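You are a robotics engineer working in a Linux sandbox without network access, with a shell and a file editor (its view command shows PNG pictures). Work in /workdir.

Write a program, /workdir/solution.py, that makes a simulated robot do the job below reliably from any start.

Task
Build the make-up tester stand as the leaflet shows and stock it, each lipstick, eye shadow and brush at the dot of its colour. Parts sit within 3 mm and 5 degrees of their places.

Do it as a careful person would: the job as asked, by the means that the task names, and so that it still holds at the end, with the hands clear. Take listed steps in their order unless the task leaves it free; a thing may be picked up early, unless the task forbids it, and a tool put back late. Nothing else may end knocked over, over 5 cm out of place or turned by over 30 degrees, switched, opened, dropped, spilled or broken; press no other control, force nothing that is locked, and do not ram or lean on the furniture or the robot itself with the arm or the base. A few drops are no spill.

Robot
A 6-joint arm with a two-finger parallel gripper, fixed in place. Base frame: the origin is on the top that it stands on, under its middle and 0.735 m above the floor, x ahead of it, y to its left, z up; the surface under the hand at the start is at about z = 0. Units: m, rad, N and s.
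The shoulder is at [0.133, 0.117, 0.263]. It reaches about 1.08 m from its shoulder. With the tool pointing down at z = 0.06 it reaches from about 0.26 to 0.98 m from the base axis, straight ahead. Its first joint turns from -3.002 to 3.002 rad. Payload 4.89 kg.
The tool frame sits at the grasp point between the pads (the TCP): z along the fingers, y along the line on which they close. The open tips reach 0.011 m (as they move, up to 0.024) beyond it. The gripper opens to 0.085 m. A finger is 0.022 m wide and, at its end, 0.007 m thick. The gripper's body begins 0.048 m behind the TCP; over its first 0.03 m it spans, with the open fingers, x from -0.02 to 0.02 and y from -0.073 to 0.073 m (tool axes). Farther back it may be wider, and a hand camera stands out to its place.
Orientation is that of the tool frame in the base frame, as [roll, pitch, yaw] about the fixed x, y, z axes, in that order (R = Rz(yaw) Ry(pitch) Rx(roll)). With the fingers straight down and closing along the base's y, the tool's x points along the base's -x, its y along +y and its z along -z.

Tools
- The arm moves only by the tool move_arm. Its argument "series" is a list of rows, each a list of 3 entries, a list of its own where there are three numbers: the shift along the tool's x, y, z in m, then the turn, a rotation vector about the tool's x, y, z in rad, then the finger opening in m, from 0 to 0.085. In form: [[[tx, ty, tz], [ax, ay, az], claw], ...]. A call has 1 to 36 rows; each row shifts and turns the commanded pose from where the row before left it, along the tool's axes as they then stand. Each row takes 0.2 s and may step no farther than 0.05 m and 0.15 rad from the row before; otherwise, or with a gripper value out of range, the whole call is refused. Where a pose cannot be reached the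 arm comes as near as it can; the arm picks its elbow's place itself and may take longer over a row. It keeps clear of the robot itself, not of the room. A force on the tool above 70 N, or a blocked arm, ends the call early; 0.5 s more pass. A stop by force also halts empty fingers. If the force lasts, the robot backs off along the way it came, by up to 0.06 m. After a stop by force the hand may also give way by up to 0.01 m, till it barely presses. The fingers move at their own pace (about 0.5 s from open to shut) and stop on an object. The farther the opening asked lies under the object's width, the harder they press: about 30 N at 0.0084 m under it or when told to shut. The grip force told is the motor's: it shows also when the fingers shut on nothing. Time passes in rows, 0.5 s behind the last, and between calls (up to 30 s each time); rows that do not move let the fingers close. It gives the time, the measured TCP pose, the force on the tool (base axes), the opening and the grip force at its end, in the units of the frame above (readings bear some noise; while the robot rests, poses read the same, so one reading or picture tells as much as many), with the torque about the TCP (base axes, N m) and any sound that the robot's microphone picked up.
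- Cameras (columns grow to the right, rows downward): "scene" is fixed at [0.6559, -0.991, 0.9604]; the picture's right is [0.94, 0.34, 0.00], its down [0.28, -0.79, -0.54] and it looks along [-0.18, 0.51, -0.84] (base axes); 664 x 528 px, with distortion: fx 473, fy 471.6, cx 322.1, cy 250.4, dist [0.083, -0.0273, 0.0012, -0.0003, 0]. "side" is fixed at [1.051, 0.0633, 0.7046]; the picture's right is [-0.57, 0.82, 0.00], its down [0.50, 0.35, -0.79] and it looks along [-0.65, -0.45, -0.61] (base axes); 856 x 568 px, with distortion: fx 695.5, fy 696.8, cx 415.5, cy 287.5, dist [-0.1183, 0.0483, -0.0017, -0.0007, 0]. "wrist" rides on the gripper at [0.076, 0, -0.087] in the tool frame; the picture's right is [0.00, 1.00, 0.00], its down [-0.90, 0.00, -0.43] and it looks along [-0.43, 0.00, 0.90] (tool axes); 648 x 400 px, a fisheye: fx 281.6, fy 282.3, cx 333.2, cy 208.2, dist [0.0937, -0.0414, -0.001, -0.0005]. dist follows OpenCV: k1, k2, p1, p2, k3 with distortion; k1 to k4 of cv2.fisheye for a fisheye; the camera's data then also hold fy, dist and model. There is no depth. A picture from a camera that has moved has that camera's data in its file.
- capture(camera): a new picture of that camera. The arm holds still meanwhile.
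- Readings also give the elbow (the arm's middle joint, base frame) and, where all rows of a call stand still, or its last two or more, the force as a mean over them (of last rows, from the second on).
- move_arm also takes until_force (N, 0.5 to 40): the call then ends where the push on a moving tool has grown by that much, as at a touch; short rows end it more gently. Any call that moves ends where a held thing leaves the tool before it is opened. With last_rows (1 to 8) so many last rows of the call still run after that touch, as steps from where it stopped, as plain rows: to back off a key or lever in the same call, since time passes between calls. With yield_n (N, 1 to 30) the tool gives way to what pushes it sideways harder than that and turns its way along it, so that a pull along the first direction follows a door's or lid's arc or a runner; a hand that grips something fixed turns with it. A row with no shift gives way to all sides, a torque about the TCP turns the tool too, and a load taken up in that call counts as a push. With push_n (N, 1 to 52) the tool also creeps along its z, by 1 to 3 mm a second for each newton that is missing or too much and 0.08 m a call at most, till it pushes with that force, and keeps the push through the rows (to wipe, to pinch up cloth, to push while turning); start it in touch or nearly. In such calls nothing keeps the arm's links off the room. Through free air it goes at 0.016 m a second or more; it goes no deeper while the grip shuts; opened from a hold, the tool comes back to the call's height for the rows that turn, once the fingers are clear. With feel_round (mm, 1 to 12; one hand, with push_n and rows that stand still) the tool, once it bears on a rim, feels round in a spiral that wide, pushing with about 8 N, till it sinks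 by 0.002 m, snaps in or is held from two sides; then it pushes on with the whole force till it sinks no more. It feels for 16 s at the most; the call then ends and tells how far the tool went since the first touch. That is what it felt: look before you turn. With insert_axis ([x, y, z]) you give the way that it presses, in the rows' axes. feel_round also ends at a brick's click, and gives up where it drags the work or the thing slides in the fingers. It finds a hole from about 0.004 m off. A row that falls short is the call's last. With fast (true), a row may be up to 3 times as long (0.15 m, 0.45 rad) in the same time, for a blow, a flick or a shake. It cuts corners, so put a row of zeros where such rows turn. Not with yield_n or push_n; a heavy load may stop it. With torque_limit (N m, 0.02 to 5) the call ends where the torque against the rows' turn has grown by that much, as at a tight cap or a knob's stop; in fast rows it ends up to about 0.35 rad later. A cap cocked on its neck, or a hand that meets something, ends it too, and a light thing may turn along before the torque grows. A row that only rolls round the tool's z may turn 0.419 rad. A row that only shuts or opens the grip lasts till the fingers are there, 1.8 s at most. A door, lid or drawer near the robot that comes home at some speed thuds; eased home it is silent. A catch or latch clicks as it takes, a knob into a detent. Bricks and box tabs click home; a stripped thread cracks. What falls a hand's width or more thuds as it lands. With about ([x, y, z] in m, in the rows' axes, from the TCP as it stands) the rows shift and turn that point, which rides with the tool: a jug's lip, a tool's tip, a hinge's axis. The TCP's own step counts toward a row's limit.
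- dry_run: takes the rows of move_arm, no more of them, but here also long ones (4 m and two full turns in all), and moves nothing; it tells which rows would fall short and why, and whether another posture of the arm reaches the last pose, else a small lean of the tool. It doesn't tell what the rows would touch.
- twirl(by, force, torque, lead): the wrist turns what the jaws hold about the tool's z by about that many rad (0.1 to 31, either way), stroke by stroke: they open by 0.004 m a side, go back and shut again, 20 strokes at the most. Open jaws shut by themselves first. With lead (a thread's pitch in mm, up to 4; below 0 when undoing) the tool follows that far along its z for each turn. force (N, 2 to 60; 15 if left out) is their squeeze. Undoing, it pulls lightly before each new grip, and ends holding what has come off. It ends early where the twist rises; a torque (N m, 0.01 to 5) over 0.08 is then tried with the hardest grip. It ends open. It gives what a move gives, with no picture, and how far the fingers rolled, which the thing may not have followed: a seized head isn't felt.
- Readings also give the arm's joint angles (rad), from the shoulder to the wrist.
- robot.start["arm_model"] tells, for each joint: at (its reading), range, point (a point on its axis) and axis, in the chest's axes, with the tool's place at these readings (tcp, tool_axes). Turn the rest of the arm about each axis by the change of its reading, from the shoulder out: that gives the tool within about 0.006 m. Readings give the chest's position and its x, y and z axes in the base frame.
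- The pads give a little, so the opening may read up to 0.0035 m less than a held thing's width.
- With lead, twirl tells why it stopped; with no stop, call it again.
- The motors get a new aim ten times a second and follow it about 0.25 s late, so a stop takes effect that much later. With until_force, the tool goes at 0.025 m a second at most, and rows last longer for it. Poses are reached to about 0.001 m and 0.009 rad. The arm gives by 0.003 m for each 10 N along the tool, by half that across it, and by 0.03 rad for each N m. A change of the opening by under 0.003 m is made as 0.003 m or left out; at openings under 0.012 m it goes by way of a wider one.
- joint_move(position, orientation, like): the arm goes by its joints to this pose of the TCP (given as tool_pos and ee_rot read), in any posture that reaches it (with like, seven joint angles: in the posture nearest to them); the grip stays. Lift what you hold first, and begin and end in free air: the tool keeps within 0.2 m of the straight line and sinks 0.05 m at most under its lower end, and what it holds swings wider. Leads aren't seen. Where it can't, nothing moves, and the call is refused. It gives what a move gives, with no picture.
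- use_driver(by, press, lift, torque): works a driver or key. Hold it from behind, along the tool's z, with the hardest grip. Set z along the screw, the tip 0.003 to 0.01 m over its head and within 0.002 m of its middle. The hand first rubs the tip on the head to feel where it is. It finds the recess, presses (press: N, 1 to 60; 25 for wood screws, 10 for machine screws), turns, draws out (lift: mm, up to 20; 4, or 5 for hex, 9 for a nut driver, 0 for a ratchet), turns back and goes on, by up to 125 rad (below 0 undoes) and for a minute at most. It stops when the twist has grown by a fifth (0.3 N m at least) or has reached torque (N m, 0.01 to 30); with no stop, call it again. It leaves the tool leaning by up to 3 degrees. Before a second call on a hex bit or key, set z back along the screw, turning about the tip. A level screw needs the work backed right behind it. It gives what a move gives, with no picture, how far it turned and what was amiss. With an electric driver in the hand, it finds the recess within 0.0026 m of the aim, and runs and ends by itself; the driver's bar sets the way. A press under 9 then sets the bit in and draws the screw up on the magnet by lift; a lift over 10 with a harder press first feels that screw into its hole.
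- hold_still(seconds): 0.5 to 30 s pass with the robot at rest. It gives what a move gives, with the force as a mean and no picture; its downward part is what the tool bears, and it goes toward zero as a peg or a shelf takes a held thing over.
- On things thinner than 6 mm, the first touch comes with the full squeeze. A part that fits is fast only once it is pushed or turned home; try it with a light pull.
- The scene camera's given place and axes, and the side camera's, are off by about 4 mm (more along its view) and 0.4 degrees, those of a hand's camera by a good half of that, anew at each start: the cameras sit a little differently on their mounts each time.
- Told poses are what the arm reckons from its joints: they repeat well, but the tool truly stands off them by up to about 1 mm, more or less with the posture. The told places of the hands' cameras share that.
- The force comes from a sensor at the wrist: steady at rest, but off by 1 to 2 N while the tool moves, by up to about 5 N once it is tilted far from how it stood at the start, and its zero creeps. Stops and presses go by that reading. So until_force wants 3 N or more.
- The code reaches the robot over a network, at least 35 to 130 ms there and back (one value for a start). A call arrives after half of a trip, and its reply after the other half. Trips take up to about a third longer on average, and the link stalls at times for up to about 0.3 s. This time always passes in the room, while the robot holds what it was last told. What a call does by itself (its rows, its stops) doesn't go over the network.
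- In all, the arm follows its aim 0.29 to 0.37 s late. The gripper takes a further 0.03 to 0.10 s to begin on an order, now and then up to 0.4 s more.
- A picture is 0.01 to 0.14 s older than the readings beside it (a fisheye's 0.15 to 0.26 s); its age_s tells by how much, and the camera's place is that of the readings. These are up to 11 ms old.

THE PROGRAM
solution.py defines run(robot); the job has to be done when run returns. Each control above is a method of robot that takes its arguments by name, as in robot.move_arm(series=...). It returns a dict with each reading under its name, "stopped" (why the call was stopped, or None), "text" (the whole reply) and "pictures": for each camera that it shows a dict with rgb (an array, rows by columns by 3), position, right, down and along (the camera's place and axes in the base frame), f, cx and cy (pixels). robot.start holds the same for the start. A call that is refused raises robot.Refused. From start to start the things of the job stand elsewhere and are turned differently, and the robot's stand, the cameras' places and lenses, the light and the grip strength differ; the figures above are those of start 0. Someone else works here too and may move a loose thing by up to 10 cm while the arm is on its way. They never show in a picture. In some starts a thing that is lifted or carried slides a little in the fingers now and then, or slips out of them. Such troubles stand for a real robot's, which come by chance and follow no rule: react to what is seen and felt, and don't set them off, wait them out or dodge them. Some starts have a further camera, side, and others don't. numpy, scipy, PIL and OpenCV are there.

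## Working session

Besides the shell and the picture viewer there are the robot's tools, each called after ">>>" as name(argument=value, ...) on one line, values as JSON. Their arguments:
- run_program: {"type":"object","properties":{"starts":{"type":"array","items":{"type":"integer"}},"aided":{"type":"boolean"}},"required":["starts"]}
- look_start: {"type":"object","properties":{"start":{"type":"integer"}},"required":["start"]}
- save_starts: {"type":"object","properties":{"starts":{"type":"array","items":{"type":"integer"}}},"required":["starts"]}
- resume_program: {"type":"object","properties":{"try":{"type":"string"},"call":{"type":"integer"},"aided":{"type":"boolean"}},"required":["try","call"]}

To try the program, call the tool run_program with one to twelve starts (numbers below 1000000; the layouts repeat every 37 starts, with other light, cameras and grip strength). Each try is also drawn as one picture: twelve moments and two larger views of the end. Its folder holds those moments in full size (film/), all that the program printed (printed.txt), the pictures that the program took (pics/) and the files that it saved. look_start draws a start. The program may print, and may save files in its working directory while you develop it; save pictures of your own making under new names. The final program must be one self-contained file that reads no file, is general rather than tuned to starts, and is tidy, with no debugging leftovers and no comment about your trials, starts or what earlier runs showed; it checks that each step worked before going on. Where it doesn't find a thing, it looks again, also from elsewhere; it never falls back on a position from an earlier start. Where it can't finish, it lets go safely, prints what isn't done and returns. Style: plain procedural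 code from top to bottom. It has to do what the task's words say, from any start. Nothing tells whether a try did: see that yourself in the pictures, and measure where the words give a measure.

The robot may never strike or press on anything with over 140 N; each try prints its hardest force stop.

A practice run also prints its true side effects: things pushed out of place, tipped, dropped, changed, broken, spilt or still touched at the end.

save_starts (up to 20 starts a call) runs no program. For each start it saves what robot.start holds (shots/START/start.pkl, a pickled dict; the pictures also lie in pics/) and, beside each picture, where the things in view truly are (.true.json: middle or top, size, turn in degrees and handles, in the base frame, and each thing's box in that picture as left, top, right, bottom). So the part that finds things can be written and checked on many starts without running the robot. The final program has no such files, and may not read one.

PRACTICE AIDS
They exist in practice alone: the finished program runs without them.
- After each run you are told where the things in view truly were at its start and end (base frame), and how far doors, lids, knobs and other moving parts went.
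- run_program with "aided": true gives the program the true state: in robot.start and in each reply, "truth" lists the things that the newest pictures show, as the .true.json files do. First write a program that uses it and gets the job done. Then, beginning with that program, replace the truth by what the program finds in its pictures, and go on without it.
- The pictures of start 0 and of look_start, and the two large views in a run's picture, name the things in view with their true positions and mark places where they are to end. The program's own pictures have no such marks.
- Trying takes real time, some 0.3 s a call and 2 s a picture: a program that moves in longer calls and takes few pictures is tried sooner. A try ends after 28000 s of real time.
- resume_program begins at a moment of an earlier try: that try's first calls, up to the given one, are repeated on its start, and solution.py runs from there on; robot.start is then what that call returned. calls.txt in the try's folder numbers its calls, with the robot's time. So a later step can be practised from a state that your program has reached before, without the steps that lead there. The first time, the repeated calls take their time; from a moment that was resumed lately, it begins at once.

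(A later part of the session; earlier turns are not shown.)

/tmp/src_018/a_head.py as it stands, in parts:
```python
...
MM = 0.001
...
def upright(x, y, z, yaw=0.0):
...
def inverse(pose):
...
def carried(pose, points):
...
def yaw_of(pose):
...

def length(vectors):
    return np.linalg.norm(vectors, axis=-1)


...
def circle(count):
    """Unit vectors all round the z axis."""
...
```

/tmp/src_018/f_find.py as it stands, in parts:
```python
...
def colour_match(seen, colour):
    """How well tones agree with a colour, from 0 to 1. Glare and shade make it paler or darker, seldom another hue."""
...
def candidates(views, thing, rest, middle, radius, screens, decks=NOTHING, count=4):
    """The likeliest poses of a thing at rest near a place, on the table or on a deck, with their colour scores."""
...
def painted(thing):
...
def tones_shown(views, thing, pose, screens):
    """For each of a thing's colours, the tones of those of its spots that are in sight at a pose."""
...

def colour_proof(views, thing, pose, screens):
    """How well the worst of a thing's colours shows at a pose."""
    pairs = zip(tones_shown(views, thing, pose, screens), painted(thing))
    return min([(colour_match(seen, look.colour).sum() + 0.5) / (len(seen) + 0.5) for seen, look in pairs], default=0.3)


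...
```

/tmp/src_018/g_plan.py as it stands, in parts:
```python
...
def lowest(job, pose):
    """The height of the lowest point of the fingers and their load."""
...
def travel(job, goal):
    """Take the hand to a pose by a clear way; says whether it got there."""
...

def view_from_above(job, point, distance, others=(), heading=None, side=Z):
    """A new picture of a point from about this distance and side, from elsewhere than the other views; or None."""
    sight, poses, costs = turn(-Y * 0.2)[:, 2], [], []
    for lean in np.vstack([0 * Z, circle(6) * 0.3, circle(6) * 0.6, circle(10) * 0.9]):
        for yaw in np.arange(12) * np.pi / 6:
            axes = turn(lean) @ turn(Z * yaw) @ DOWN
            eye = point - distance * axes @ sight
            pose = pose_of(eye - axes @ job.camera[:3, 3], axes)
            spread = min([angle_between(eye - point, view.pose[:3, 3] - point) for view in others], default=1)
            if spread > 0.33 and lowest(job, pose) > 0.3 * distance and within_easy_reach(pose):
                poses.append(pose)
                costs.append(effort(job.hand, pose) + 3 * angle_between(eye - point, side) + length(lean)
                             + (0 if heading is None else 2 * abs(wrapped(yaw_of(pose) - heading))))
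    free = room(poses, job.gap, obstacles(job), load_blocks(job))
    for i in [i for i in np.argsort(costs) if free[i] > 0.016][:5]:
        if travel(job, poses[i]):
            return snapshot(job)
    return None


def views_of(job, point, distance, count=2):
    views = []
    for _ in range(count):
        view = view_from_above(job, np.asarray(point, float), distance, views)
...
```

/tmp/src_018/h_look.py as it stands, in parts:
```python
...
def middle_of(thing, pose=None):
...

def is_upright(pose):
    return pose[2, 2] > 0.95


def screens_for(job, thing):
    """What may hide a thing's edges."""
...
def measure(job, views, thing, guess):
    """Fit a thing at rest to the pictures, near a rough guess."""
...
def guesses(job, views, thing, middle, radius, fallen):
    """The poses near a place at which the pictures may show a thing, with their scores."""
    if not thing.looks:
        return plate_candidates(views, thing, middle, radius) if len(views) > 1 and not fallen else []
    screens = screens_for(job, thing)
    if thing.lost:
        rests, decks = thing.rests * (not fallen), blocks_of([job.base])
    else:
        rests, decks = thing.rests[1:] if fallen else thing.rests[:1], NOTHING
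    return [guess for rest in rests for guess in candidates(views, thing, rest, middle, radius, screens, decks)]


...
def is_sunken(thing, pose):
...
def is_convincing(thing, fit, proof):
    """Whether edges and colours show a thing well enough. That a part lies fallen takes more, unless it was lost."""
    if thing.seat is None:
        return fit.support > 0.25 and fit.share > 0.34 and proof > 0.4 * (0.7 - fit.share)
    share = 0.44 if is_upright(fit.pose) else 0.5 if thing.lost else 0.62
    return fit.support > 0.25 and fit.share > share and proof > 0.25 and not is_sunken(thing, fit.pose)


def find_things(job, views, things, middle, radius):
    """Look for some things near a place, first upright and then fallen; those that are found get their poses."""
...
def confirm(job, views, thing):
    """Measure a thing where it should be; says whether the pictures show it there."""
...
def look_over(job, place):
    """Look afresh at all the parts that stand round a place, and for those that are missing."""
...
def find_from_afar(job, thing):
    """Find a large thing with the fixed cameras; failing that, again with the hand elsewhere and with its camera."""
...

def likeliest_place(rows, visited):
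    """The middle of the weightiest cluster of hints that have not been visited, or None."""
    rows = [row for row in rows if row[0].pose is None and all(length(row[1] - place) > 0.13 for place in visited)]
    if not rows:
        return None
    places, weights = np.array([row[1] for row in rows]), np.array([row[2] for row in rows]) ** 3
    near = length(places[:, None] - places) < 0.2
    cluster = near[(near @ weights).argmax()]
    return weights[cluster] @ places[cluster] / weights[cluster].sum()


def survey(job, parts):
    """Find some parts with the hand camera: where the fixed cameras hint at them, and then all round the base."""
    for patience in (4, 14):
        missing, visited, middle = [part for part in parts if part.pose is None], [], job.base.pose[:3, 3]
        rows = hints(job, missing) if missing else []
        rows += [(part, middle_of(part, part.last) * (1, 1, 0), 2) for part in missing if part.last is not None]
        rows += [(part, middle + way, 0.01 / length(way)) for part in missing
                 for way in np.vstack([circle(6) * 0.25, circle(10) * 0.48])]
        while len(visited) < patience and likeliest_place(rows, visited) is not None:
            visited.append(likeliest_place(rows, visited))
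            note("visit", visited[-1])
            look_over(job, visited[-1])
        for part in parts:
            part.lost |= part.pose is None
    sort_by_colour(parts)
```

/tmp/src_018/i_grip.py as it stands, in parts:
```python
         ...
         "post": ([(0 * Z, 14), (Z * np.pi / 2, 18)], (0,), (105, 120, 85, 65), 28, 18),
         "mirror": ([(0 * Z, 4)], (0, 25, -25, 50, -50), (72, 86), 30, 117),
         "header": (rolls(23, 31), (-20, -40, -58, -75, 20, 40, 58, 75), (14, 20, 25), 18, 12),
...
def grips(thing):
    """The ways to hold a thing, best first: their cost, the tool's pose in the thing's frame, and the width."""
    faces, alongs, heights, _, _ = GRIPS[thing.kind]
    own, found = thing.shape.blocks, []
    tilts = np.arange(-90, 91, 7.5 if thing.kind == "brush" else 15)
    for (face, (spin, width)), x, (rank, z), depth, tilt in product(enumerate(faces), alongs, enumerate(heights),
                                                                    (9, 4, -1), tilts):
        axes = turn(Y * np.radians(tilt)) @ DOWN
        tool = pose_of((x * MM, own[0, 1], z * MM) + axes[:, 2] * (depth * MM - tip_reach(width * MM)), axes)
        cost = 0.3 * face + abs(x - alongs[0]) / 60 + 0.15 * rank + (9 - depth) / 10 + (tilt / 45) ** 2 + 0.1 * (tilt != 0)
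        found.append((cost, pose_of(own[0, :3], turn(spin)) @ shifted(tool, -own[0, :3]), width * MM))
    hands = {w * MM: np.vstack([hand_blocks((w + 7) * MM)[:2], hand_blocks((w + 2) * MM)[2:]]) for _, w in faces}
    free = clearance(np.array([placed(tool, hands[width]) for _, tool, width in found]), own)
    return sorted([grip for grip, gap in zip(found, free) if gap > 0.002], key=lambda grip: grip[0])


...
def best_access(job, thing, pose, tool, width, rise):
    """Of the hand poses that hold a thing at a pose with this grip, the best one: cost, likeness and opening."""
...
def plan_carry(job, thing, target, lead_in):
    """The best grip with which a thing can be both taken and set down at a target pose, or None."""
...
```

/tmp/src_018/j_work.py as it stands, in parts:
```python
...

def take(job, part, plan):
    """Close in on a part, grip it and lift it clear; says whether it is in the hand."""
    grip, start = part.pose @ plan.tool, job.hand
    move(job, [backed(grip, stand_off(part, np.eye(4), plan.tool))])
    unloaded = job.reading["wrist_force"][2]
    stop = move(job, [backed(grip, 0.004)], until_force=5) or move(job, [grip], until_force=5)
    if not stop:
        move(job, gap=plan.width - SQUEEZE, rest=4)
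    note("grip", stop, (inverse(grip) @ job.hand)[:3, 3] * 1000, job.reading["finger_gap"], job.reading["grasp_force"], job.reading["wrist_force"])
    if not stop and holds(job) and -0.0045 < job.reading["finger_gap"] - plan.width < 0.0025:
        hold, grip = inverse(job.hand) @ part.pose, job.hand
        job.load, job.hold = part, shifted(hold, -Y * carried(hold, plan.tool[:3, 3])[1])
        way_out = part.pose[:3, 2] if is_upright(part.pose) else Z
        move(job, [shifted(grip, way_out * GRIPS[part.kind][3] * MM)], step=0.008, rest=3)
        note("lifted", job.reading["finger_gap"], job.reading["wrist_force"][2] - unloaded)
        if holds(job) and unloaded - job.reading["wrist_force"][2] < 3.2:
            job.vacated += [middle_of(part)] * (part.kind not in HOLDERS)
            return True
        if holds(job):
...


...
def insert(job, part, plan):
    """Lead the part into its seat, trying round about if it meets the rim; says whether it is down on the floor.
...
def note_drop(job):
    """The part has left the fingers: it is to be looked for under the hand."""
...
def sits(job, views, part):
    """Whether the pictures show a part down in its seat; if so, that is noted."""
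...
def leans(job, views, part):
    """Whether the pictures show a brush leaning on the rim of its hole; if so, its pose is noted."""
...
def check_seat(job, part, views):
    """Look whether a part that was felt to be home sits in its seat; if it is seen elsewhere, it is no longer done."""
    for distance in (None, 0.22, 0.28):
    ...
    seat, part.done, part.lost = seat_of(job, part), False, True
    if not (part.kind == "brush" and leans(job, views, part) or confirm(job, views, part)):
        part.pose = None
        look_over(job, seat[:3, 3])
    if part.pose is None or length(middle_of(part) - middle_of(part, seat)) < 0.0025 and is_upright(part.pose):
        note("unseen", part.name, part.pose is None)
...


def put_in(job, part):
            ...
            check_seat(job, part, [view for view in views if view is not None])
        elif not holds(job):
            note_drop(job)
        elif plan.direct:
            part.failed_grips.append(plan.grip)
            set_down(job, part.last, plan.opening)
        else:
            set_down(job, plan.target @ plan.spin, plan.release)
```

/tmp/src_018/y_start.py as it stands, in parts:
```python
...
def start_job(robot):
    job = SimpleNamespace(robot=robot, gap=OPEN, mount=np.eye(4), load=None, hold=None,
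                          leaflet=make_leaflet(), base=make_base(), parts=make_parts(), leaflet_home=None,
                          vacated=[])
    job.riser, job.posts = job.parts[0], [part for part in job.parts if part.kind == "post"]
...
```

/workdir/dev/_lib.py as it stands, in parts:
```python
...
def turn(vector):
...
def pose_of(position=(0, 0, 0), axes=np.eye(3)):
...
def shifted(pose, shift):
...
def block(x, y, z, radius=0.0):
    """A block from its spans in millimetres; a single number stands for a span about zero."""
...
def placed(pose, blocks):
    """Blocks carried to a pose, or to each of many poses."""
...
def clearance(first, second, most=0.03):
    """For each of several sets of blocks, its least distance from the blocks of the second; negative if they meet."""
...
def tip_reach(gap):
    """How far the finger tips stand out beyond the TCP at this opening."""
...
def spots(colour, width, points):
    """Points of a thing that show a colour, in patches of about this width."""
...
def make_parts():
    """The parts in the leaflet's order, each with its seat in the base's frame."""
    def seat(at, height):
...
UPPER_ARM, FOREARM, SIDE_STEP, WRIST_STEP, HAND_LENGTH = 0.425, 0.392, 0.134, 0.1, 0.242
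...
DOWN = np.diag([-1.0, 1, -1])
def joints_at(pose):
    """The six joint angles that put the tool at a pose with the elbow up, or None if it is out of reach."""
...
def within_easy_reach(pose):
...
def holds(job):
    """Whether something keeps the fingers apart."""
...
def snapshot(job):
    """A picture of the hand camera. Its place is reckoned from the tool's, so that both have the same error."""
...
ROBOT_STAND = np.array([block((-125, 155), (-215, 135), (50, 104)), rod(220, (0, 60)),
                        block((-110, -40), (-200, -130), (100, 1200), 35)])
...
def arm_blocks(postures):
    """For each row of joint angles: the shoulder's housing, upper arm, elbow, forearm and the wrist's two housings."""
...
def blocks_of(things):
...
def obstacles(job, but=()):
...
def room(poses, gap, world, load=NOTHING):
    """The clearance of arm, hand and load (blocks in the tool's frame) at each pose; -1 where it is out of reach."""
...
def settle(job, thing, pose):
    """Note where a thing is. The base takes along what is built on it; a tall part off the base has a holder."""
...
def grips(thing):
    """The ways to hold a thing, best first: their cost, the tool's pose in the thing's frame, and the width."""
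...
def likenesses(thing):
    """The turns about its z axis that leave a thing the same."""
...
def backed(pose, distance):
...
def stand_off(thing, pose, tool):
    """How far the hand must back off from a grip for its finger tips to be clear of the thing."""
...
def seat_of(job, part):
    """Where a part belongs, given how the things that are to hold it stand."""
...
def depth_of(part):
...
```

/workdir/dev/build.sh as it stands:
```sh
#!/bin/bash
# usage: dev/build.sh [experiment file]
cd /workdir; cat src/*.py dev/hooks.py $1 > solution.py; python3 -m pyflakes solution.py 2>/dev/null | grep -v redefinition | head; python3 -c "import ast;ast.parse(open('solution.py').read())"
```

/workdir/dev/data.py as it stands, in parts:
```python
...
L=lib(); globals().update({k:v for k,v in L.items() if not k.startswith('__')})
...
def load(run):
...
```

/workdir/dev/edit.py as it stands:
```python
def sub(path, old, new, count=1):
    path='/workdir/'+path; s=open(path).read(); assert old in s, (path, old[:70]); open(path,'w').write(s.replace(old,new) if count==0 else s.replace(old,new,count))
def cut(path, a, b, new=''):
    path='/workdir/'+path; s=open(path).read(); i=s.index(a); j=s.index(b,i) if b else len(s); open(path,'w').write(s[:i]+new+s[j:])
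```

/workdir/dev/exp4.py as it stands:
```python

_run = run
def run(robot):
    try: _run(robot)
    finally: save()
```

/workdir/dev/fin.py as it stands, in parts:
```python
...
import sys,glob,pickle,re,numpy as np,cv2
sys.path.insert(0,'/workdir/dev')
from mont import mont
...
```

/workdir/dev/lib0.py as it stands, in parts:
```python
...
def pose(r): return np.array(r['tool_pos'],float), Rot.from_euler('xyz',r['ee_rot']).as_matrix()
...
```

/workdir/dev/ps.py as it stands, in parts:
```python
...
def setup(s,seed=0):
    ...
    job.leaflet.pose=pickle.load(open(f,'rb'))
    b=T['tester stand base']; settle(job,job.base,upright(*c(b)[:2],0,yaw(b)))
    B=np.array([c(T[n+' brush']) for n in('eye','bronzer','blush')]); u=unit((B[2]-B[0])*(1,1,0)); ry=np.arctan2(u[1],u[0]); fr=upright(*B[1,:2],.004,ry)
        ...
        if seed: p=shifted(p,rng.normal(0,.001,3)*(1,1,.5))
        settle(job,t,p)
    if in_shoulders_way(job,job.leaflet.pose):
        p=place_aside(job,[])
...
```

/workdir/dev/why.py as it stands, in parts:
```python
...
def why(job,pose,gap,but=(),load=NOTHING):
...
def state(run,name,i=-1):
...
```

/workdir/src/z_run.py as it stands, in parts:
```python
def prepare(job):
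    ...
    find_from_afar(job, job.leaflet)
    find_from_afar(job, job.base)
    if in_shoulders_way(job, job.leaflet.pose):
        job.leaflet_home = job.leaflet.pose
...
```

```bash
cd /workdir; cat > /tmp/ed.py <<'E'
import sys; sys.path.insert(0,'/workdir/dev')
from edit import *
# 1. keep to the table's working part
sub('src/g_plan.py','''def view_from_above(job, point, distance, others=(), heading=None, side=Z):
    """A new picture of a point from about this distance and side, from elsewhere than the other views; or None."""
''','''def keeps_to_table(job, pose):
    """Whether the hand stays out of the unknown room behind the leaflet."""
    return carried(inverse(job.table) @ pose, [0 * Z, job.camera[:3, 3], -HAND_LENGTH * Z])[:, 1].max() < 0.22


def view_from_above(job, point, distance, others=(), heading=None, side=Z):
    """A new picture of a point from about this distance and side, from elsewhere than the other views; or None."""
''')
sub('src/g_plan.py','''            if spread > 0.33 and lowest(job, pose) > 0.3 * distance and within_easy_reach(pose):
''','''            is_free = lowest(job, pose) > 0.3 * distance and keeps_to_table(job, pose)
            if spread > 0.33 and is_free and within_easy_reach(pose):
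''')
sub('src/g_plan.py','''        if travel(job, poses[i]):
            return snapshot(job)
    return None


def views_of''','''        if travel(job, poses[i]):
            return snapshot(job)
        if job.reading["stopped"]:
            break
    return None


def views_of''')
sub('src/h_look.py','''def likeliest_place(rows, visited):''','''def is_in_working_area(job, place):
    x, y, _ = carried(inverse(job.table), place)
    return abs(x) < 0.6 and -0.45 < y < 0.14 and length(place[:2]) > 0.2


def likeliest_place(rows, visited):''')
sub('src/h_look.py','''where the fixed cameras hint at them, and then all round the base."""''','''where the fixed cameras hint at them, and then all over the table."""
    grid = carried(job.table, [(x, y, 0) for x in np.linspace(-0.45, 0.45, 5) for y in (-0.28, -0.05)])''')
sub('src/h_look.py','''        rows += [(part, middle + way, 0.01 / length(way)) for part in missing
                 for way in np.vstack([circle(6) * 0.25, circle(10) * 0.48])]
''','''        rows += [(part, place, 0.01 / (0.2 + length(place - middle))) for part in missing for place in grid]
        rows = [row for row in rows if is_in_working_area(job, row[1])]
''')
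sub('src/y_start.py','''parts=make_parts(), leaflet_home=None,
                          vacated=[])''','''parts=make_parts(),
                          table=None, leaflet_home=None, vacated=[])''')
sub('src/z_run.py','''    find_from_afar(job, job.base)
    if in_sh''','''    job.table = upright(*job.leaflet.pose[:2, 3], 0, yaw_of(job.leaflet.pose))
    find_from_afar(job, job.base)
    if in_sh''')
# 2. glare on parts that lie on their side
sub('src/f_find.py','''def colour_proof(views, thing, pose, screens):
    """How well the worst of a thing's colours shows at a pose."""
    pairs = zip(tones_shown(views, thing, pose, screens), painted(thing))
    return min([(colour_match(seen, look.colour).sum() + 0.5) / (len(seen) + 0.5) for seen, look in pairs], default=0.3)
''','''def guises(thing, pose):
    """A thing as it may look at a pose. On a fallen part the lamps may shine so that its colours are paler."""
    if is_upright(pose) or not thing.lost:
        return [thing]
    looks = [spots(tuple(255 - 255 * (1 - np.array(look.colour) / 255) ** 1.8), look.width / MM, look.points / MM)
             for look in painted(thing)]
    return [thing, SimpleNamespace(**{**vars(thing), "looks": looks})]


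def colour_proof(views, thing, pose, screens):
    """How well the worst of a thing's colours shows at a pose."""
    shown = tones_shown(views, thing, pose, screens)
    return max(min([(colour_match(seen, look.colour).sum() + 0.5) / (len(seen) + 0.5)
                    for seen, look in zip(shown, painted(guise))], default=0.3) for guise in guises(thing, pose))
''')
sub('src/h_look.py','''def is_upright(pose):
    return pose[2, 2] > 0.95


''','')
sub('src/a_head.py','''def length(vectors):''','''def is_upright(pose):
    return pose[2, 2] > 0.95


def length(vectors):''')
sub('src/h_look.py','''    return [guess for rest in rests for guess in candidates(views, thing, rest, middle, radius, screens, decks)]''',
'''    return [guess for rest in rests for guise in guises(thing, rest)
            for guess in candidates(views, guise, rest, middle, radius, screens, decks)]''')
# 3. a part felt home is elsewhere only on a clear sighting
sub('src/j_work.py','''    if not (part.kind == "brush" and leans(job, views, part) or confirm(job, views, part)):
        part.pose = None
        look_over(job, seat[:3, 3])
    if part.pose''','''    if not (part.kind == "brush" and leans(job, views, part)):
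        if not confirm(job, views, part):
            part.pose = None
            look_over(job, seat[:3, 3])
        if part.pose is not None and measure(job, views_of(job, middle_of(part), 0.24), part, part.pose).share < 0.6:
            part.pose = None
    if part.pose''')
sub('src/j_work.py','if it is seen elsewhere, it is no longer done."""','if it clearly is elsewhere, it is not done."""')
E
python3 /tmp/ed.py; cat > /tmp/t61.py <<'E'
import sys; sys.path.insert(0,'/workdir/dev')
from data import *
job,D,V=load('018_start61'); L['note']=nt
ii=[i for i,e in enumerate(D['log']) if 296<e['t']<309.1]; e=D['log'][ii[-1]]
for t in job.things: t.pose=t.last=e['poses'][t.name]; t.done=t.name in e['done']
t=[x for x in job.things if x.name=='red lipstick'][0]; t.lost=True; t.pose=None
find_things(job,[V[i] for i in ii],[t],np.array([.5665,.04,0]),.24); print(t.pose)
E
cd dev; python3 /tmp/t61.py; grep -nE "mirror|no plan|detour" ../runs/018_start71/notes.txt | head -20 | cut -c1-200
```

```text
sight red lipstick [0.592 0.064 0.037] 0.999 0.123 0.131 0.398 0.398
sight red lipstick [0.614 0.074 0.012] -0.027 0.213 0.225 0.436 0.436
sight red lipstick [0.619 0.075 0.013] 0.062 0.156 0.275 0.902 0.902
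sight red lipstick [0.619 0.075 0.013] 0.062 0.153 0.275 0.895 0.895
sight red lipstick [0.619 0.075 0.013] 0.062 0.467 0.275 0.894 0.894
sight red lipstick [0.619 0.075 0.013] 0.062 0.453 0.275 0.899 0.899
sight red lipstick [0.61  0.073 0.013] -0.024 0.429 0.193 0.417 0.417
costs lipstick [[0.82]]
[[ 5.74251022e-02 -3.62598993e-01  9.30174354e-01  5.85141455e-01]
 [ 2.26224639e-02  9.31945225e-01  3.61892694e-01  6.21103477e-02]
 [-9.98093473e-01  2.61110775e-04  6.17199324e-02  1.04665419e-02]
 [ 0.00000000e+00  0.00000000e+00  0.00000000e+00  1.00000000e+00]]
100:  81.5 sight mirror [0.6475, 0.1377, 0.0532] 1.0 0.6507 0.3 0.1902 0.1765
101:  81.5 sight mirror [0.6375, 0.1446, 0.0537] 1.0 0.6507 0.3 0.2426 0.2274
102:  81.5 sight mirror [0.6315, 0.1583, 0.0553] 1.0 0.6386 0.3 0.3147 0.3013
103:  81.5 sight mirror [0.6591, 0.1261, 0.0545] 1.0 0.6336 0.3 0.1875 0.1676
104:  81.5 sight mirror [0.7876, 0.2744, 0.0547] 1.0 0.5899 0.3 0.251 0.2243
105:  81.5 sight mirror [0.6295, 0.159, 0.0535] 1.0 0.5877 0.3 0.3185 0.3067
106:  81.5 sight mirror [0.7752, 0.2874, 0.0545] 1.0 0.5792 0.3 0.2382 0.2113
107:  81.5 sight mirror [0.6709, 0.1125, 0.0541] 1.0 0.5672 0.3 0.1736 0.1439
108:  81.5 sight mirror [0.7756, 0.2877, 0.0533] 1.0 0.543 0.3 0.239 0.2126
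109:  81.5 sight mirror [0.7873, 0.2739, 0.0562] 1.0 0.5303 0.3 0.2404 0.2154
110:  81.5 sight mirror [0.6182, 0.1669, 0.0532] 1.0 0.5272 0.3 0.2002 0.1972
111:  81.5 sight mirror [0.6814, 0.1043, 0.054] 1.0 0.5141 0.3 0.166 0.1312
112:  81.5 sight mirror [0.5502, 0.2859, 0.0538] 1.0 0.5021 0.3 0.0967 0.0793
113:  81.5 sight mirror [0.7728, 0.2887, 0.0556] 1.0 0.5018 0.3 0.2264 0.1998
114:  81.5 sight mirror [0.5502, 0.286, 0.0542] 1.0 0.4935 0.3 0.1009 0.0826
115:  81.5 sight mirror [0.5288, 0.2521, 0.0545] 1.0 0.4895 0.3 0.0632 0.0574
116:  81.5 sight mirror [0.5445, 0.2786, 0.0541] 1.0 0.4874 0.3 0.08 0.0691
117:  81.5 sight mirror [0.5645, 0.3087, 0.0549] 1.0 0.479 0.3 0.0772 0.0597
118:  81.5 sight mirror [0.5257, 0.2484, 0.0546] 1.0 0.472 0.3 0.0801 0.072
119:  81.5 sight mirror [0.7962, 0.2661, 0.0544] 1.0 0.4699 0.3 0.17 0.1514
```

```bash
cd /workdir; python3 - <<'E'
import sys; sys.path.insert(0,'/workdir/dev')
from edit import *
sub('src/h_look.py','''    return fit.support > 0.25 and fit.share > share and proof > 0.25 and not is_sunken(thing, fit.pose)''',
'''    colours = 0.08 if thing.lost and fit.share > 0.75 and not is_upright(fit.pose) else 0.25
    return fit.support > 0.25 and fit.share > share and proof > colours and not is_sunken(thing, fit.pose)''')
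E
grep -E "mirror|no plan|detour|visit" runs/018_start71/notes.txt | awk '!($2=="sight" && $(NF-1)<0.44)' | head -40 | cut -c1-200; cd dev; cat > /tmp/m71.py <<'E'
import sys; sys.path.insert(0,'/workdir/dev')
from why import *
job,t=state('018_start71','mirror',-1); print(t.pose.round(4)); seen=set()
for cost,tool,w in grips(t):
    tilt=round(np.degrees(np.arctan2(tool[0,2],-tool[2,2])))
    if abs(tilt)>45 or tool[0,3]<-1: continue
    r=[why(job,t.pose@l@tool,w+.006,[t]) for l in likenesses(t)[:1]]
    if r[0]!='unreach' and min(list(r[0].values())+[9])>-5: print(tilt,(tool[:3,3]*1000).round(),r,joints_at(t.pose@tool).round(2))
E
python3 /tmp/m71.py | head -60
```

```text
  58.1 visit [0.662, 0.2336, 0.0]
  81.5 visit [0.266, -0.2705, 0.0]
 104.1 sight mirror [0.2019, -0.2045, 0.0553] 0.9997 0.9451 0.3 0.7269 0.7
 104.1 sight mirror [0.2019, -0.2045, 0.0553] 0.9997 0.9145 0.3 0.7251 0.6982
 104.1 sight mirror [0.2019, -0.2045, 0.0553] 0.9997 0.9022 0.3 0.7263 0.6994
 478.0 visit [0.8384, 0.2598, 0.0]
 691.9 ===== mirror
 691.9 no plan
 691.9 visit [0.2019, -0.2045, 0.0]
 709.4 sight mirror [0.2018, -0.2044, 0.0545] 0.9994 0.9488 0.3 0.8061 0.6848
 709.4 sight mirror [0.2018, -0.2044, 0.0545] 0.9994 0.9193 0.3 0.8088 0.6871
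 709.4 sight mirror [0.2018, -0.2044, 0.0545] 0.9994 0.8921 0.3 0.7983 0.6782
 709.4 sight mirror [0.207, -0.1966, 0.054] 1.0 0.8469 0.3 0.505 0.4212
 709.4 sight mirror [0.189, -0.2141, 0.0545] 1.0 0.8276 0.3 0.4901 0.4218
 709.4 sight mirror [0.2184, -0.1859, 0.0541] 1.0 0.7753 0.3 0.4429 0.3388
 709.4 no plan
 709.4 visit [0.2018, -0.2044, 0.0]
 726.4 sight mirror [0.2017, -0.2043, 0.0543] 0.9993 0.9485 0.3 0.8082 0.6901
 726.4 sight mirror [0.2017, -0.2043, 0.0543] 0.9993 0.9023 0.3 0.8067 0.6889
 726.4 sight mirror [0.2017, -0.2043, 0.0543] 0.9993 0.8937 0.3 0.8079 0.6899
 726.4 sight mirror [0.1887, -0.214, 0.0538] 1.0 0.8351 0.3 0.466 0.4021
 726.4 sight mirror [0.2068, -0.1966, 0.0541] 1.0 0.8304 0.3 0.503 0.4206
 726.4 sight mirror [0.1836, -0.2189, 0.0541] 1.0 0.7729 0.3 0.4459 0.3828
 726.4 sight mirror [0.2186, -0.1857, 0.0541] 1.0 0.769 0.3 0.4435 0.3402
 726.4 no plan
 726.4 visit [0.2017, -0.2043, 0.0]
 743.9 sight mirror [0.2016, -0.2044, 0.055] 0.9995 0.9188 0.3 0.771 0.6567
 743.9 sight mirror [0.2016, -0.2044, 0.055] 0.9995 0.902 0.3 0.7688 0.6548
 743.9 sight mirror [0.1914, -0.212, 0.0556] 1.0 0.8493 0.3 0.4911 0.4216
 743.9 sight mirror [0.2041, -0.2001, 0.0555] 1.0 0.8396 0.3 0.5333 0.4554
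 743.9 sight mirror [0.1882, -0.215, 0.0555] 1.0 0.7939 0.3 0.4451 0.3841
 743.9 sight mirror [0.2168, -0.188, 0.0555] 1.0 0.7723 0.3 0.4612 0.3604
 743.9 no plan
 743.9 visit [0.2016, -0.2044, 0.0]
 761.1 sight mirror [0.2017, -0.2045, 0.0548] 0.9994 0.9303 0.3 0.8207 0.699
 761.1 sight mirror [0.2017, -0.2045, 0.0548] 0.9994 0.8906 0.3 0.8017 0.6829
 761.1 sight mirror [0.2017, -0.2045, 0.0548] 0.9994 0.8864 0.3 0.8072 0.6876
 761.1 sight mirror [0.1889, -0.214, 0.0547] 1.0 0.8261 0.3 0.4812 0.4152
 761.1 sight mirror [0.2067, -0.1969, 0.0541] 1.0 0.8221 0.3 0.5023 0.419
 761.1 sight mirror [0.1844, -0.2184, 0.0548] 1.0 0.7735 0.3 0.4525 0.3874
[[ 7.280e-01 -6.854e-01 -1.560e-02  2.027e-01]
 [ 6.855e-01  7.278e-01  1.740e-02 -2.054e-01]
 [-6.000e-04 -2.330e-02  9.997e-01  3.800e-03]
 [ 0.000e+00  0.000e+00  0.000e+00  1.000e+00]]
15 [ -5.   0. 106.] [{'a-stand': np.float64(2.1)}] [-1.77 -0.27  2.75  2.28  1.4  -2.54]
15 [ -7.   0. 111.] [{'a-stand': np.float64(1.4)}] [-1.77 -0.3   2.74  2.25  1.4  -2.55]
```

```bash
cd /workdir/dev; cat > /tmp/m71.py <<'E'
import sys; sys.path.insert(0,'/workdir/dev')
from why import *
job,t=state('018_start71','mirror',-1); print(t.pose.round(4)); seen=set()
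L['GRIPS']['mirror']=([(0*Z,4),(X*.04,4),(-X*.04,4)],(0,25,-25,50,-50),(86,),30,117)
G=grips(t); print(len(G))
for cost,tool,w in sorted(G,key=lambda g:(round(np.degrees(np.arctan2(g[1][0,2],-g[1][2,2]))),g[1][0,3])):
    tilt=round(np.degrees(np.arctan2(tool[0,2],-tool[2,2])))
    if not -1<tilt<=45 or abs(tool[1,2])>.01: continue
    for l in likenesses(t):
        r=why(job,t.pose@l@tool,w+.006,[t])
        if r!='unreach' and min(list(r.values())+[9])>-15: print(tilt,int(l[0,0]),(tool[:3,3]*1000).round(),{k:float(v) for k,v in r.items()},joints_at(t.pose@l@tool).round(2))
E
python3 /tmp/m71.py | head -70
```

```text
[[ 7.280e-01 -6.854e-01 -1.560e-02  2.027e-01]
 [ 6.855e-01  7.278e-01  1.740e-02 -2.054e-01]
 [-6.000e-04 -2.330e-02  9.997e-01  3.800e-03]
 [ 0.000e+00  0.000e+00  0.000e+00  1.000e+00]]
144
15 1 [-32.   0. 111.] {'a-stand': -11.7} [-1.83 -0.25  2.72  2.25  1.41 -2.6 ]
15 1 [-30.   0. 106.] {'a-stand': -11.0} [-1.83 -0.23  2.72  2.28  1.41 -2.6 ]
15 1 [-29.   0. 101.] {'a-stand': -10.3} [-1.82 -0.21  2.73  2.31  1.41 -2.6 ]
15 1 [ -7.   0. 111.] {'a-stand': 1.4} [-1.77 -0.3   2.74  2.25  1.4  -2.55]
15 1 [ -5.   0. 106.] {'a-stand': 2.1} [-1.77 -0.27  2.75  2.28  1.4  -2.54]
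30 1 [ 37.   0. 108.] {'a-stand': -7.6} [-1.8  -0.22  2.72  2.06  1.27 -2.63]
30 1 [ 40.   0. 104.] {'a-stand': -6.4} [-1.8  -0.2   2.73  2.09  1.27 -2.63]
30 1 [42.  0. 99.] {'a-stand': -5.1, 'h-bronzer brush': 1.1} [-1.79 -0.18  2.74  2.12  1.27 -2.62]
```

View /workdir/runs/018_start71/film/11_1180s.png

```text
The path /workdir/runs/018_start71/film/11_1180s.png does not exist. Please provide a valid path.
```

```bash
ls /workdir/runs/018_start71/film/ /workdir/runs/018_start71/pics | head -24
```

```text
/workdir/runs/018_start71/film/:
00_0s.png
01_29s.png
02_82s.png
03_154s.png
04_217s.png
05_310s.png
06_439s.png
07_595s.png
08_729s.png
09_798s.png
10_850s.png
11_929s.png

/workdir/runs/018_start71/pics:
000_scene.json
000_scene.png
000_side.json
000_side.png
000_wrist.json
000_wrist.png
001_scene.json
001_scene.png
002_side.json
```

View /workdir/runs/018_start71/pics/000_scene.png

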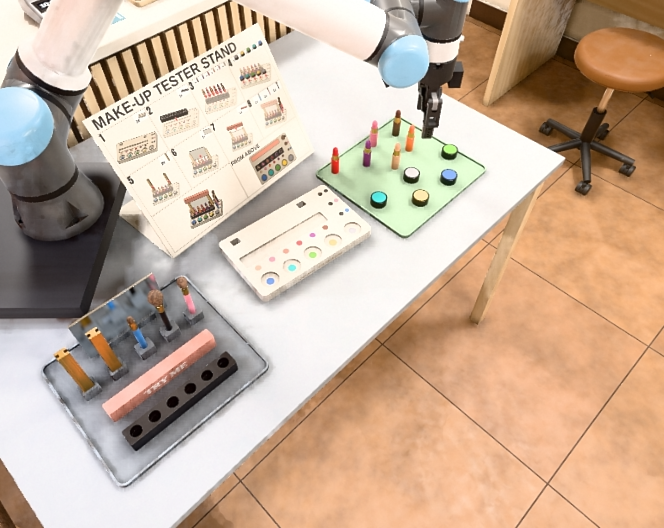

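```bash
cd /workdir; python3 - <<'E'
import sys; sys.path.insert(0,'/workdir/dev')
from edit import *
sub('src/i_grip.py','''"mirror": ([(0 * Z, 4)], (0, 25, -25, 50, -50), (72, 86), 30, 117),''','''"mirror": ([(X * roll, 4) for roll in (0, 0.035, -0.035)], (0, 25, -25, 50, -50), (72, 90), 30, 117),''')
sub('src/i_grip.py','''7.5 if thing.kind == "brush" else 15)''','''7.5 if thing.kind in ("brush", "mirror") else 15)''')
E
cd dev; cat > /tmp/m71.py <<'E'
import sys; sys.path.insert(0,'/workdir/dev')
from why import *
job,t=state('018_start71','mirror',-1); 
G=grips(t); print(len(G)); t0=time.time()
p=plan_carry(job,t,seat_of(job,t),depth_of(t)); print(time.time()-t0,p and (p.cost,p.tool.round(3)))
for cost,tool,w in G:
    a=best_access(job,t,t.pose,tool,w,.03)
    if a: print(round(cost,2),round(np.degrees(np.arctan2(tool[0,2],-tool[2,2])),1),tool[1,2].round(3),(tool[:3,3]*1000).round(),round(a[0],2),best_access(job,t,seat_of(job,t),tool,w,.129) is not None)
E
python3 /tmp/m71.py | head -40
```

```text
563
1.0710046291351318 None
1.69 -7.5 0.0 [ 28.   0. 115.] 1.86 False
1.69 7.5 0.0 [-28.   0. 115.] 1.86 False
```

```bash
cd /workdir/dev; cat > /tmp/m71.py <<'E'
import sys; sys.path.insert(0,'/workdir/dev')
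from why import *
job,t=state('018_start71','mirror',-1); 
G=grips(t); S=seat_of(job,t); print(S.round(3))
for cost,tool,w in G:
    a=best_access(job,t,t.pose,tool,w,.03)
    if a:
        for l in likenesses(t):
            print([ (why(job,shifted(S@l@tool,Z*h),w+.006,[t]),None if joints_at(shifted(S@l@tool,Z*h)) is None else joints_at(shifted(S@l@tool,Z*h)).round(2)) for h in (0,.065,.129)])
print()
for cost,tool,w in G:
    tilt=round(np.degrees(np.arctan2(tool[0,2],-tool[2,2])),1)
    if 0<=tilt<=30:
      for l in likenesses(t):
        H=t.pose@l@tool
        if within_easy_reach(H):
            away=stand_off(t,np.eye(4),tool)
            r=room([H]+[backed(H,away*s) for s in (.25,.6,1)]+[shifted(H,Z*.03*s) for s in (.5,1)],w+.006,obstacles(job,[t]))
            if r.min()>-.006: print(tilt,tool[1,2].round(3),(tool[:3,3]*1000).round(),(r*1000).round(1),joints_at(H).round(2),best_access(job,t,S,tool,w,.129) is not None)
E
python3 /tmp/m71.py | head -60
```

```text
[[ 0.786 -0.618  0.     0.439]
 [ 0.618  0.786  0.     0.037]
 [ 0.     0.     1.     0.022]
 [ 0.     0.     0.     1.   ]]
[({'a-leaflet': np.float64(-9.6)}, array([-0.14,  0.13,  2.3 ,  2.34,  1.67, -0.81])), ({'a-leaflet': np.float64(-9.6)}, array([-0.14, -0.  ,  2.22,  2.13,  1.67, -0.81])), ({'a-leaflet': np.float64(-9.6)}, array([-0.14, -0.1 ,  2.12,  1.93,  1.67, -0.81]))]
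[({'a-leaflet': np.float64(-33.6)}, array([-0.42, -0.07,  2.57,  2.57,  1.46,  2.06])), ({'a-leaflet': np.float64(-33.5)}, array([-0.42, -0.26,  2.48,  2.28,  1.46,  2.06])), ({'a-leaflet': np.float64(-34.2)}, array([-0.42, -0.37,  2.36,  2.05,  1.46,  2.06]))]
[({'a-leaflet': np.float64(-33.6)}, array([-0.42, -0.07,  2.57,  2.57,  1.46, -1.08])), ({'a-leaflet': np.float64(-33.5)}, array([-0.42, -0.26,  2.48,  2.28,  1.46, -1.08])), ({'a-leaflet': np.float64(-34.2)}, array([-0.42, -0.37,  2.36,  2.05,  1.46, -1.08]))]
[({'a-leaflet': np.float64(-9.6)}, array([-0.14,  0.13,  2.3 ,  2.34,  1.67,  2.34])), ({'a-leaflet': np.float64(-9.6)}, array([-0.14, -0.  ,  2.22,  2.13,  1.67,  2.34])), ({'a-leaflet': np.float64(-9.6)}, array([-0.14, -0.1 ,  2.12,  1.93,  1.67,  2.34]))]

15.0 0.0 [ -4.   0. 105.] [ 2.8  1.4 -0.7 -3.   2.8  2.8] [-1.76 -0.27  2.75  2.28  1.4  -2.54] False
15.0 0.0 [ -5.   0. 110.] [ 2.1  0.8 -1.  -3.   2.1  2.1] [-1.77 -0.29  2.75  2.25  1.4  -2.54] False
15.0 0.0 [ -7.   0. 115.] [ 1.4  0.3 -1.3 -3.   1.4  1.4] [-1.77 -0.31  2.74  2.22  1.4  -2.55] False
7.5 0.0 [-28.   0. 115.] [1.5 1.8 2.1 2.5 1.5 1.5] [-1.75 -0.32  2.76  2.35  1.47 -2.51] False
15.0 0.0 [ 18.   0. 115.] [-1.9 -1.4 -0.7  0.  -1.9 -1.9] [-1.7  -0.35  2.76  2.22  1.39 -2.48] False
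22.5 0.0 [ 42.   0. 109.] [-0.6  0.2  1.4  2.5 -0.6 -0.6] [-1.72 -0.31  2.76  2.15  1.31 -2.52] False
22.5 0.0 [ 40.   0. 113.] [-0.2  0.6  1.6  2.5 -0.2 -0.2] [-1.72 -0.33  2.75  2.12  1.32 -2.52] False
```

```bash
cd /workdir/dev; cat > /tmp/m71.py <<'E'
import sys; sys.path.insert(0,'/workdir/dev')
from why import *
D=pickle.load(open('/workdir/runs/018_start71/log.pkl','rb'))
for T in (690,712,730,745,765):
    i=[i for i,e in enumerate(D['log']) if e['t']<T][-1]
    job,t=state('018_start71','mirror',i); t.pose=[x['poses']['mirror'] for x in D['log'][:i+1] if x['poses']['mirror'] is not None][-1]
    p=plan_carry(job,t,seat_of(job,t),depth_of(t)); print(t.pose[:3,2].round(3),p and (round(p.cost,2),p.tool[:3,2:].round(3).T))
E
python3 /tmp/m71.py | head -60; grep -n "ROBOT_STAND\b" -r /workdir/src | head
```

```text
[-0.016  0.017  1.   ] (np.float64(2.25), array([[ 0.259, -0.   , -0.966],
       [ 0.018, -0.   ,  0.115]]))
[-0.016  0.017  1.   ] (np.float64(2.28), array([[ 0.259, -0.   , -0.966],
       [ 0.018, -0.   ,  0.115]]))
[-0.016  0.017  1.   ] (np.float64(2.28), array([[ 0.259, -0.   , -0.966],
       [ 0.018, -0.   ,  0.115]]))
[-0.016  0.017  1.   ] (np.float64(2.28), array([[ 0.259, -0.   , -0.966],
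       [ 0.018, -0.   ,  0.115]]))
[-0.016  0.017  1.   ] (np.float64(2.28), array([[ 0.259, -0.   , -0.966],
       [ 0.018, -0.   ,  0.115]]))
/workdir/src/g_plan.py:7:ROBOT_STAND = np.array([block((-125, 155), (-215, 135), (50, 104)), rod(220, (0, 60)),
/workdir/src/g_plan.py:31:    return np.vstack([TABLE, ROBOT_STAND, blocks_of(standing(job, but))] + [part.holder for part in job.parts])
/workdir/src/k_leaflet.py:61:    world, choices = np.vstack([ROBOT_STAND, blocks_of(standing(job, [leaflet]))]), []
/workdir/src/i_grip.py:74:    world, choices = np.vstack([ROBOT_STAND, blocks_of(others)]), []
```

```bash
cd /workdir/dev; cat > /tmp/m71.py <<'E'
import sys; sys.path.insert(0,'/workdir/dev')
from why import *
D=pickle.load(open('/workdir/runs/018_start71/log.pkl','rb'))
i=[i for i,e in enumerate(D['log']) if e['t']<690][-1]
job,t=state('018_start71','mirror',i)
for cost,tool,w in grips(t):
    tilt=round(np.degrees(np.arctan2(tool[0,2],-tool[2,2])),1)
    if tilt in (0,7.5,15) and abs(tool[2,3]-.105)<.003:
        H=t.pose@tool; j=joints_at(H)
        if j is None: continue
        A=arm_blocks([j])[0]
        print(tilt,tool[1,2].round(3),(tool[:3,3]*1000).round(),j.round(2),[(k,m,round(c*1000)) for k in range(len(A)) for m in range(3) if (c:=clearance(A[None,k:k+1],ROBOT_STAND[m:m+1],.04)[0])<.03])
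E
python3 /tmp/m71.py | head -60
```

```text
7.5 0.0 [ -2.   0. 105.] [-1.67 -0.31  2.79  2.4   1.47 -2.43] []
15.0 0.0 [ -4.   0. 105.] [-1.76 -0.27  2.75  2.28  1.4  -2.54] [(3, 2, 28), (4, 2, 13)]
7.5 0.0 [-27.   0. 105.] [-1.74 -0.27  2.77  2.41  1.47 -2.5 ] [(4, 2, 18)]
15.0 0.0 [ 21.   0. 105.] [-1.69 -0.31  2.78  2.28  1.39 -2.47] [(4, 2, 26)]
15.0 0.0 [-29.   0. 105.] [-1.82 -0.23  2.73  2.29  1.41 -2.6 ] [(3, 2, 18), (4, 2, 0)]
0.0 0.0 [-50.   0. 105.] [-1.72 -0.24  2.79  2.57  1.55 -2.47] [(4, 2, 22)]
7.5 0.0 [-52.   0. 105.] [-1.81 -0.23  2.75  2.42  1.48 -2.57] [(3, 2, 22), (4, 2, 4)]
15.0 0.0 [ 46.   0. 105.] [-1.61 -0.33  2.8   2.29  1.37 -2.39] []
15.0 0.0 [-54.   0. 105.] [-1.88 -0.18  2.7   2.29  1.42 -2.65] [(3, 2, 7), (4, 2, -12)]
```

```bash
cd /workdir; python3 - <<'E'
import sys; sys.path.insert(0,'/workdir/dev')
from edit import *
sub('src/i_grip.py','''"mirror": ([(X * roll, 4) for roll in (0, 0.035, -0.035)], (0, 25, -25, 50, -50), (72, 90), 30, 117),''','''"mirror": ([(0 * Z, 4)], (0, 25, -25, 50, -50), (72, 86), 30, 117),''')
cut('src/i_grip.py','    tilts = np.arange','    hands = {','''    tilts = np.arange(-90, 91, 7.5 if thing.kind in ("brush", "mirror") else 15)
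    sways = (0, 0.035, -0.035) if thing.kind == "mirror" else (0,)
    for (face, (spin, width)), x, (rank, z), depth, tilt, sway in product(enumerate(faces), alongs, enumerate(heights),
                                                                          (9, 4, -1), tilts, sways):
        axes = turn(X * sway) @ turn(Y * np.radians(tilt)) @ DOWN
        tool = pose_of((x * MM, own[0, 1], z * MM) + axes[:, 2] * (depth * MM - tip_reach(width * MM)), axes)
        cost = 0.3 * face + abs(x - alongs[0]) / 60 + 0.15 * rank + (9 - depth) / 10
        cost += (tilt / 45) ** 2 + 0.1 * (tilt != 0) + 0.6 * (sway != 0)
        found.append((cost, pose_of(own[0, :3], turn(spin)) @ shifted(tool, -own[0, :3]), width * MM))
''')
sub('src/j_work.py','''def take(job, part, plan):''','''def hold_after_closing(job, part, plan):
    """How a part sits in the fingers once they have centred it and turned its faces to the pads."""
    hold = inverse(job.hand) @ part.pose
    normal = hold[:3, :3] @ (np.round(plan.tool[:3, 1]) if part.period else plan.tool[:3, 1])
    hold = pose_of(axes=turn(np.cross(normal, Y) * (part.kind == "mirror"))) @ hold
    return shifted(hold, -Y * carried(hold, plan.tool[:3, 3] * (1, part.kind != "mirror", 1))[1])


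def take(job, part, plan):''')
E
grep -n "hold, grip = inverse" -A4 src/j_work.py
```

```text
111:        hold, grip = inverse(job.hand) @ part.pose, job.hand
112-        job.load, job.hold = part, shifted(hold, -Y * carried(hold, plan.tool[:3, 3])[1])
113-        way_out = part.pose[:3, 2] if is_upright(part.pose) else Z
114-        move(job, [shifted(grip, way_out * GRIPS[part.kind][3] * MM)], step=0.008, rest=3)
115-        note("lifted", job.reading["finger_gap"], job.reading["wrist_force"][2] - unloaded)
```

```bash
cd /workdir; python3 - <<'E'
import sys; sys.path.insert(0,'/workdir/dev')
from edit import *
cut('src/j_work.py','def hold_after_closing','def take(','''def hold_after_closing(job, part, plan):
    """How a part sits in the fingers once they have turned it flat to the pads and centred it."""
    hold = inverse(job.hand) @ part.pose
    normal = hold[:3, :3] @ (np.round(plan.tool[:3, 1]) if part.period else plan.tool[:3, 1])
    hold = pose_of(axes=turn(np.cross(normal, Y))) @ hold
    return shifted(hold, -Y * carried(hold, part.shape.blocks[0, :3])[1])


''')
sub('src/j_work.py','''        hold, grip = inverse(job.hand) @ part.pose, job.hand
        job.load, job.hold = part, shifted(hold, -Y * carried(hold, plan.tool[:3, 3])[1])
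        way_out = part.pose[:3, 2] if is_upright(part.pose) else Z
''','''        job.load, job.hold, grip = part, hold_after_closing(job, part, plan), job.hand
        way_out = (grip @ job.hold)[:3, 2] if is_upright(part.pose) else Z
''')
E
cd dev; cat > /tmp/m71.py <<'E'
import sys; sys.path.insert(0,'/workdir/dev')
from why import *
D=pickle.load(open('/workdir/runs/018_start71/log.pkl','rb'))
i=[i for i,e in enumerate(D['log']) if e['t']<690][-1]
job,t=state('018_start71','mirror',i); t0=time.time(); G=grips(t); print(len(G),time.time()-t0)
p=plan_carry(job,t,seat_of(job,t),depth_of(t)); print(time.time()-t0,p and (round(p.cost,2),p.tool[:3,2:].round(3).T))
for cost,tool,w in G:
    a=best_access(job,t,t.pose,tool,w,.03)
    if a: print(round(cost,2),round(np.degrees(np.arctan2(tool[0,2],-tool[2,2])),1),tool[1,2].round(3),(tool[:3,3]*1000).round(),round(a[0],2),best_access(job,t,seat_of(job,t),tool,w,.129) is not None)
E
python3 /tmp/m71.py | head -40
```

```text
944 0.18125057220458984
0.7666864395141602 (np.float64(1.93), array([[ 0.131,  0.035, -0.991],
       [-0.027, -0.001,  0.101]]))
1.29 -7.5 -0.035 [ 27.   1. 101.] 0.63 True
1.29 7.5 0.035 [-27.  -1. 101.] 0.63 True
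1.79 -7.5 -0.035 [ 28.   1. 106.] 0.61 True
1.79 7.5 0.035 [-28.  -1. 106.] 0.61 True
1.88 7.5 0.035 [ -3.  -1. 111.] 0.46 True
1.88 -7.5 -0.035 [  3.   1. 111.] 0.46 True
1.88 15.0 0.034 [ 20.  -1. 106.] 0.45 True
1.88 -15.0 -0.034 [-20.   1. 106.] 0.45 True
2.14 -7.5 -0.035 [28.  1. 97.] 0.79 True
2.14 7.5 0.035 [-28.  -1.  97.] 0.79 True
2.29 -7.5 -0.035 [ 28.   1. 111.] 0.58 True
2.29 7.5 0.035 [-28.  -1. 111.] 0.58 True
2.33 22.5 0.0 [ 40.   0. 109.] 1.76 True
2.33 -22.5 0.0 [-40.   0. 109.] 1.76 True
2.38 15.0 0.034 [ 18.  -1. 111.] 0.43 True
2.38 -15.0 -0.034 [-18.   1. 111.] 0.43 True
2.53 -30.0 0.0 [ 63.   0. 108.] 1.11 False
2.53 30.0 0.0 [-63.   0. 108.] 1.13 False
2.88 -37.5 -0.028 [ 62.   1. 102.] 1.81 False
2.88 37.5 0.028 [-62.  -1. 102.] 1.83 False
2.93 22.5 0.032 [ 40.  -1. 109.] 1.24 True
2.93 -22.5 -0.032 [-40.   1. 109.] 1.24 True
3.13 -30.0 0.03 [ 63.  -1. 108.] 1.46 False
3.13 30.0 -0.03 [-63.   1. 108.] 1.48 False
3.18 -45.0 -0.025 [ 64.   1. 100.] 2.04 False
3.18 45.0 0.025 [-64.  -1. 100.] 2.07 False
3.38 -37.5 -0.028 [ 65.   1. 106.] 1.78 False
3.38 37.5 0.028 [-65.  -1. 106.] 1.81 False
3.68 -45.0 -0.025 [ 68.   1. 104.] 2.02 False
3.68 45.0 0.025 [-68.  -1. 104.] 2.05 False
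```

```bash
cd /workdir; python3 - <<'E'
import sys; sys.path.insert(0,'/workdir/dev')
from edit import *
sub('src/j_work.py','''        elif not holds(job):
            note_drop(job)
        elif plan.direct:''','''        elif not holds(job):
            note_drop(job)
            seat = seat_of(job, part)
            if length((part.last - seat)[:2, 3]) < 0.015:
                part.done = sits(job, views_of(job, middle_of(part, seat), 0.24), part)
        elif plan.direct:''')
sub('dev/ps.py','''    b=T['tester stand base']; settle(job,job.base,upright(*c(b)[:2],0,yaw(b)))''','''    job.table=upright(*job.leaflet.pose[:2,3],0,yaw_of(job.leaflet.pose))
    b=T['tester stand base']; settle(job,job.base,upright(*c(b)[:2],0,yaw(b)))''')
sub('dev/ps.py','''        settle(job,t,p)
    if in_sh''','''        if seed and t.kind=='mirror': p=p@pose_of(axes=turn(X*rng.uniform(-.03,.03)))
        settle(job,t,p)
    J=float(os.environ.get('JIT',0))
    for _ in range(50 if J else 0):
        # the robot stands elsewhere relative to the table
        M=upright(*rng.normal(0,J,2),0,rng.normal(0,J*2.5))
        if clearance(placed([M],np.vstack([blocks_of(job.things[1:]),placed(fr,[block((-190,90),(-135,100),(0,60))])])),ROBOT_STAND)[0]>.004 and clearance(placed([M],blocks_of([job.leaflet])),ROBOT_STAND)[0]>-.004:
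            for t in job.things: t.last=None; settle(job,t,M@t.pose)
            job.table=M@job.table; break
    if in_sh''')
E
cd dev; (JIT=0.025 SEED=2 OMP_NUM_THREADS=1 timeout 3500 python3 ps.py > /tmp/ps2.txt 2>&1 &) ; cd /workdir; dev/build.sh dev/exp4.py
```

```text
(no output)
```

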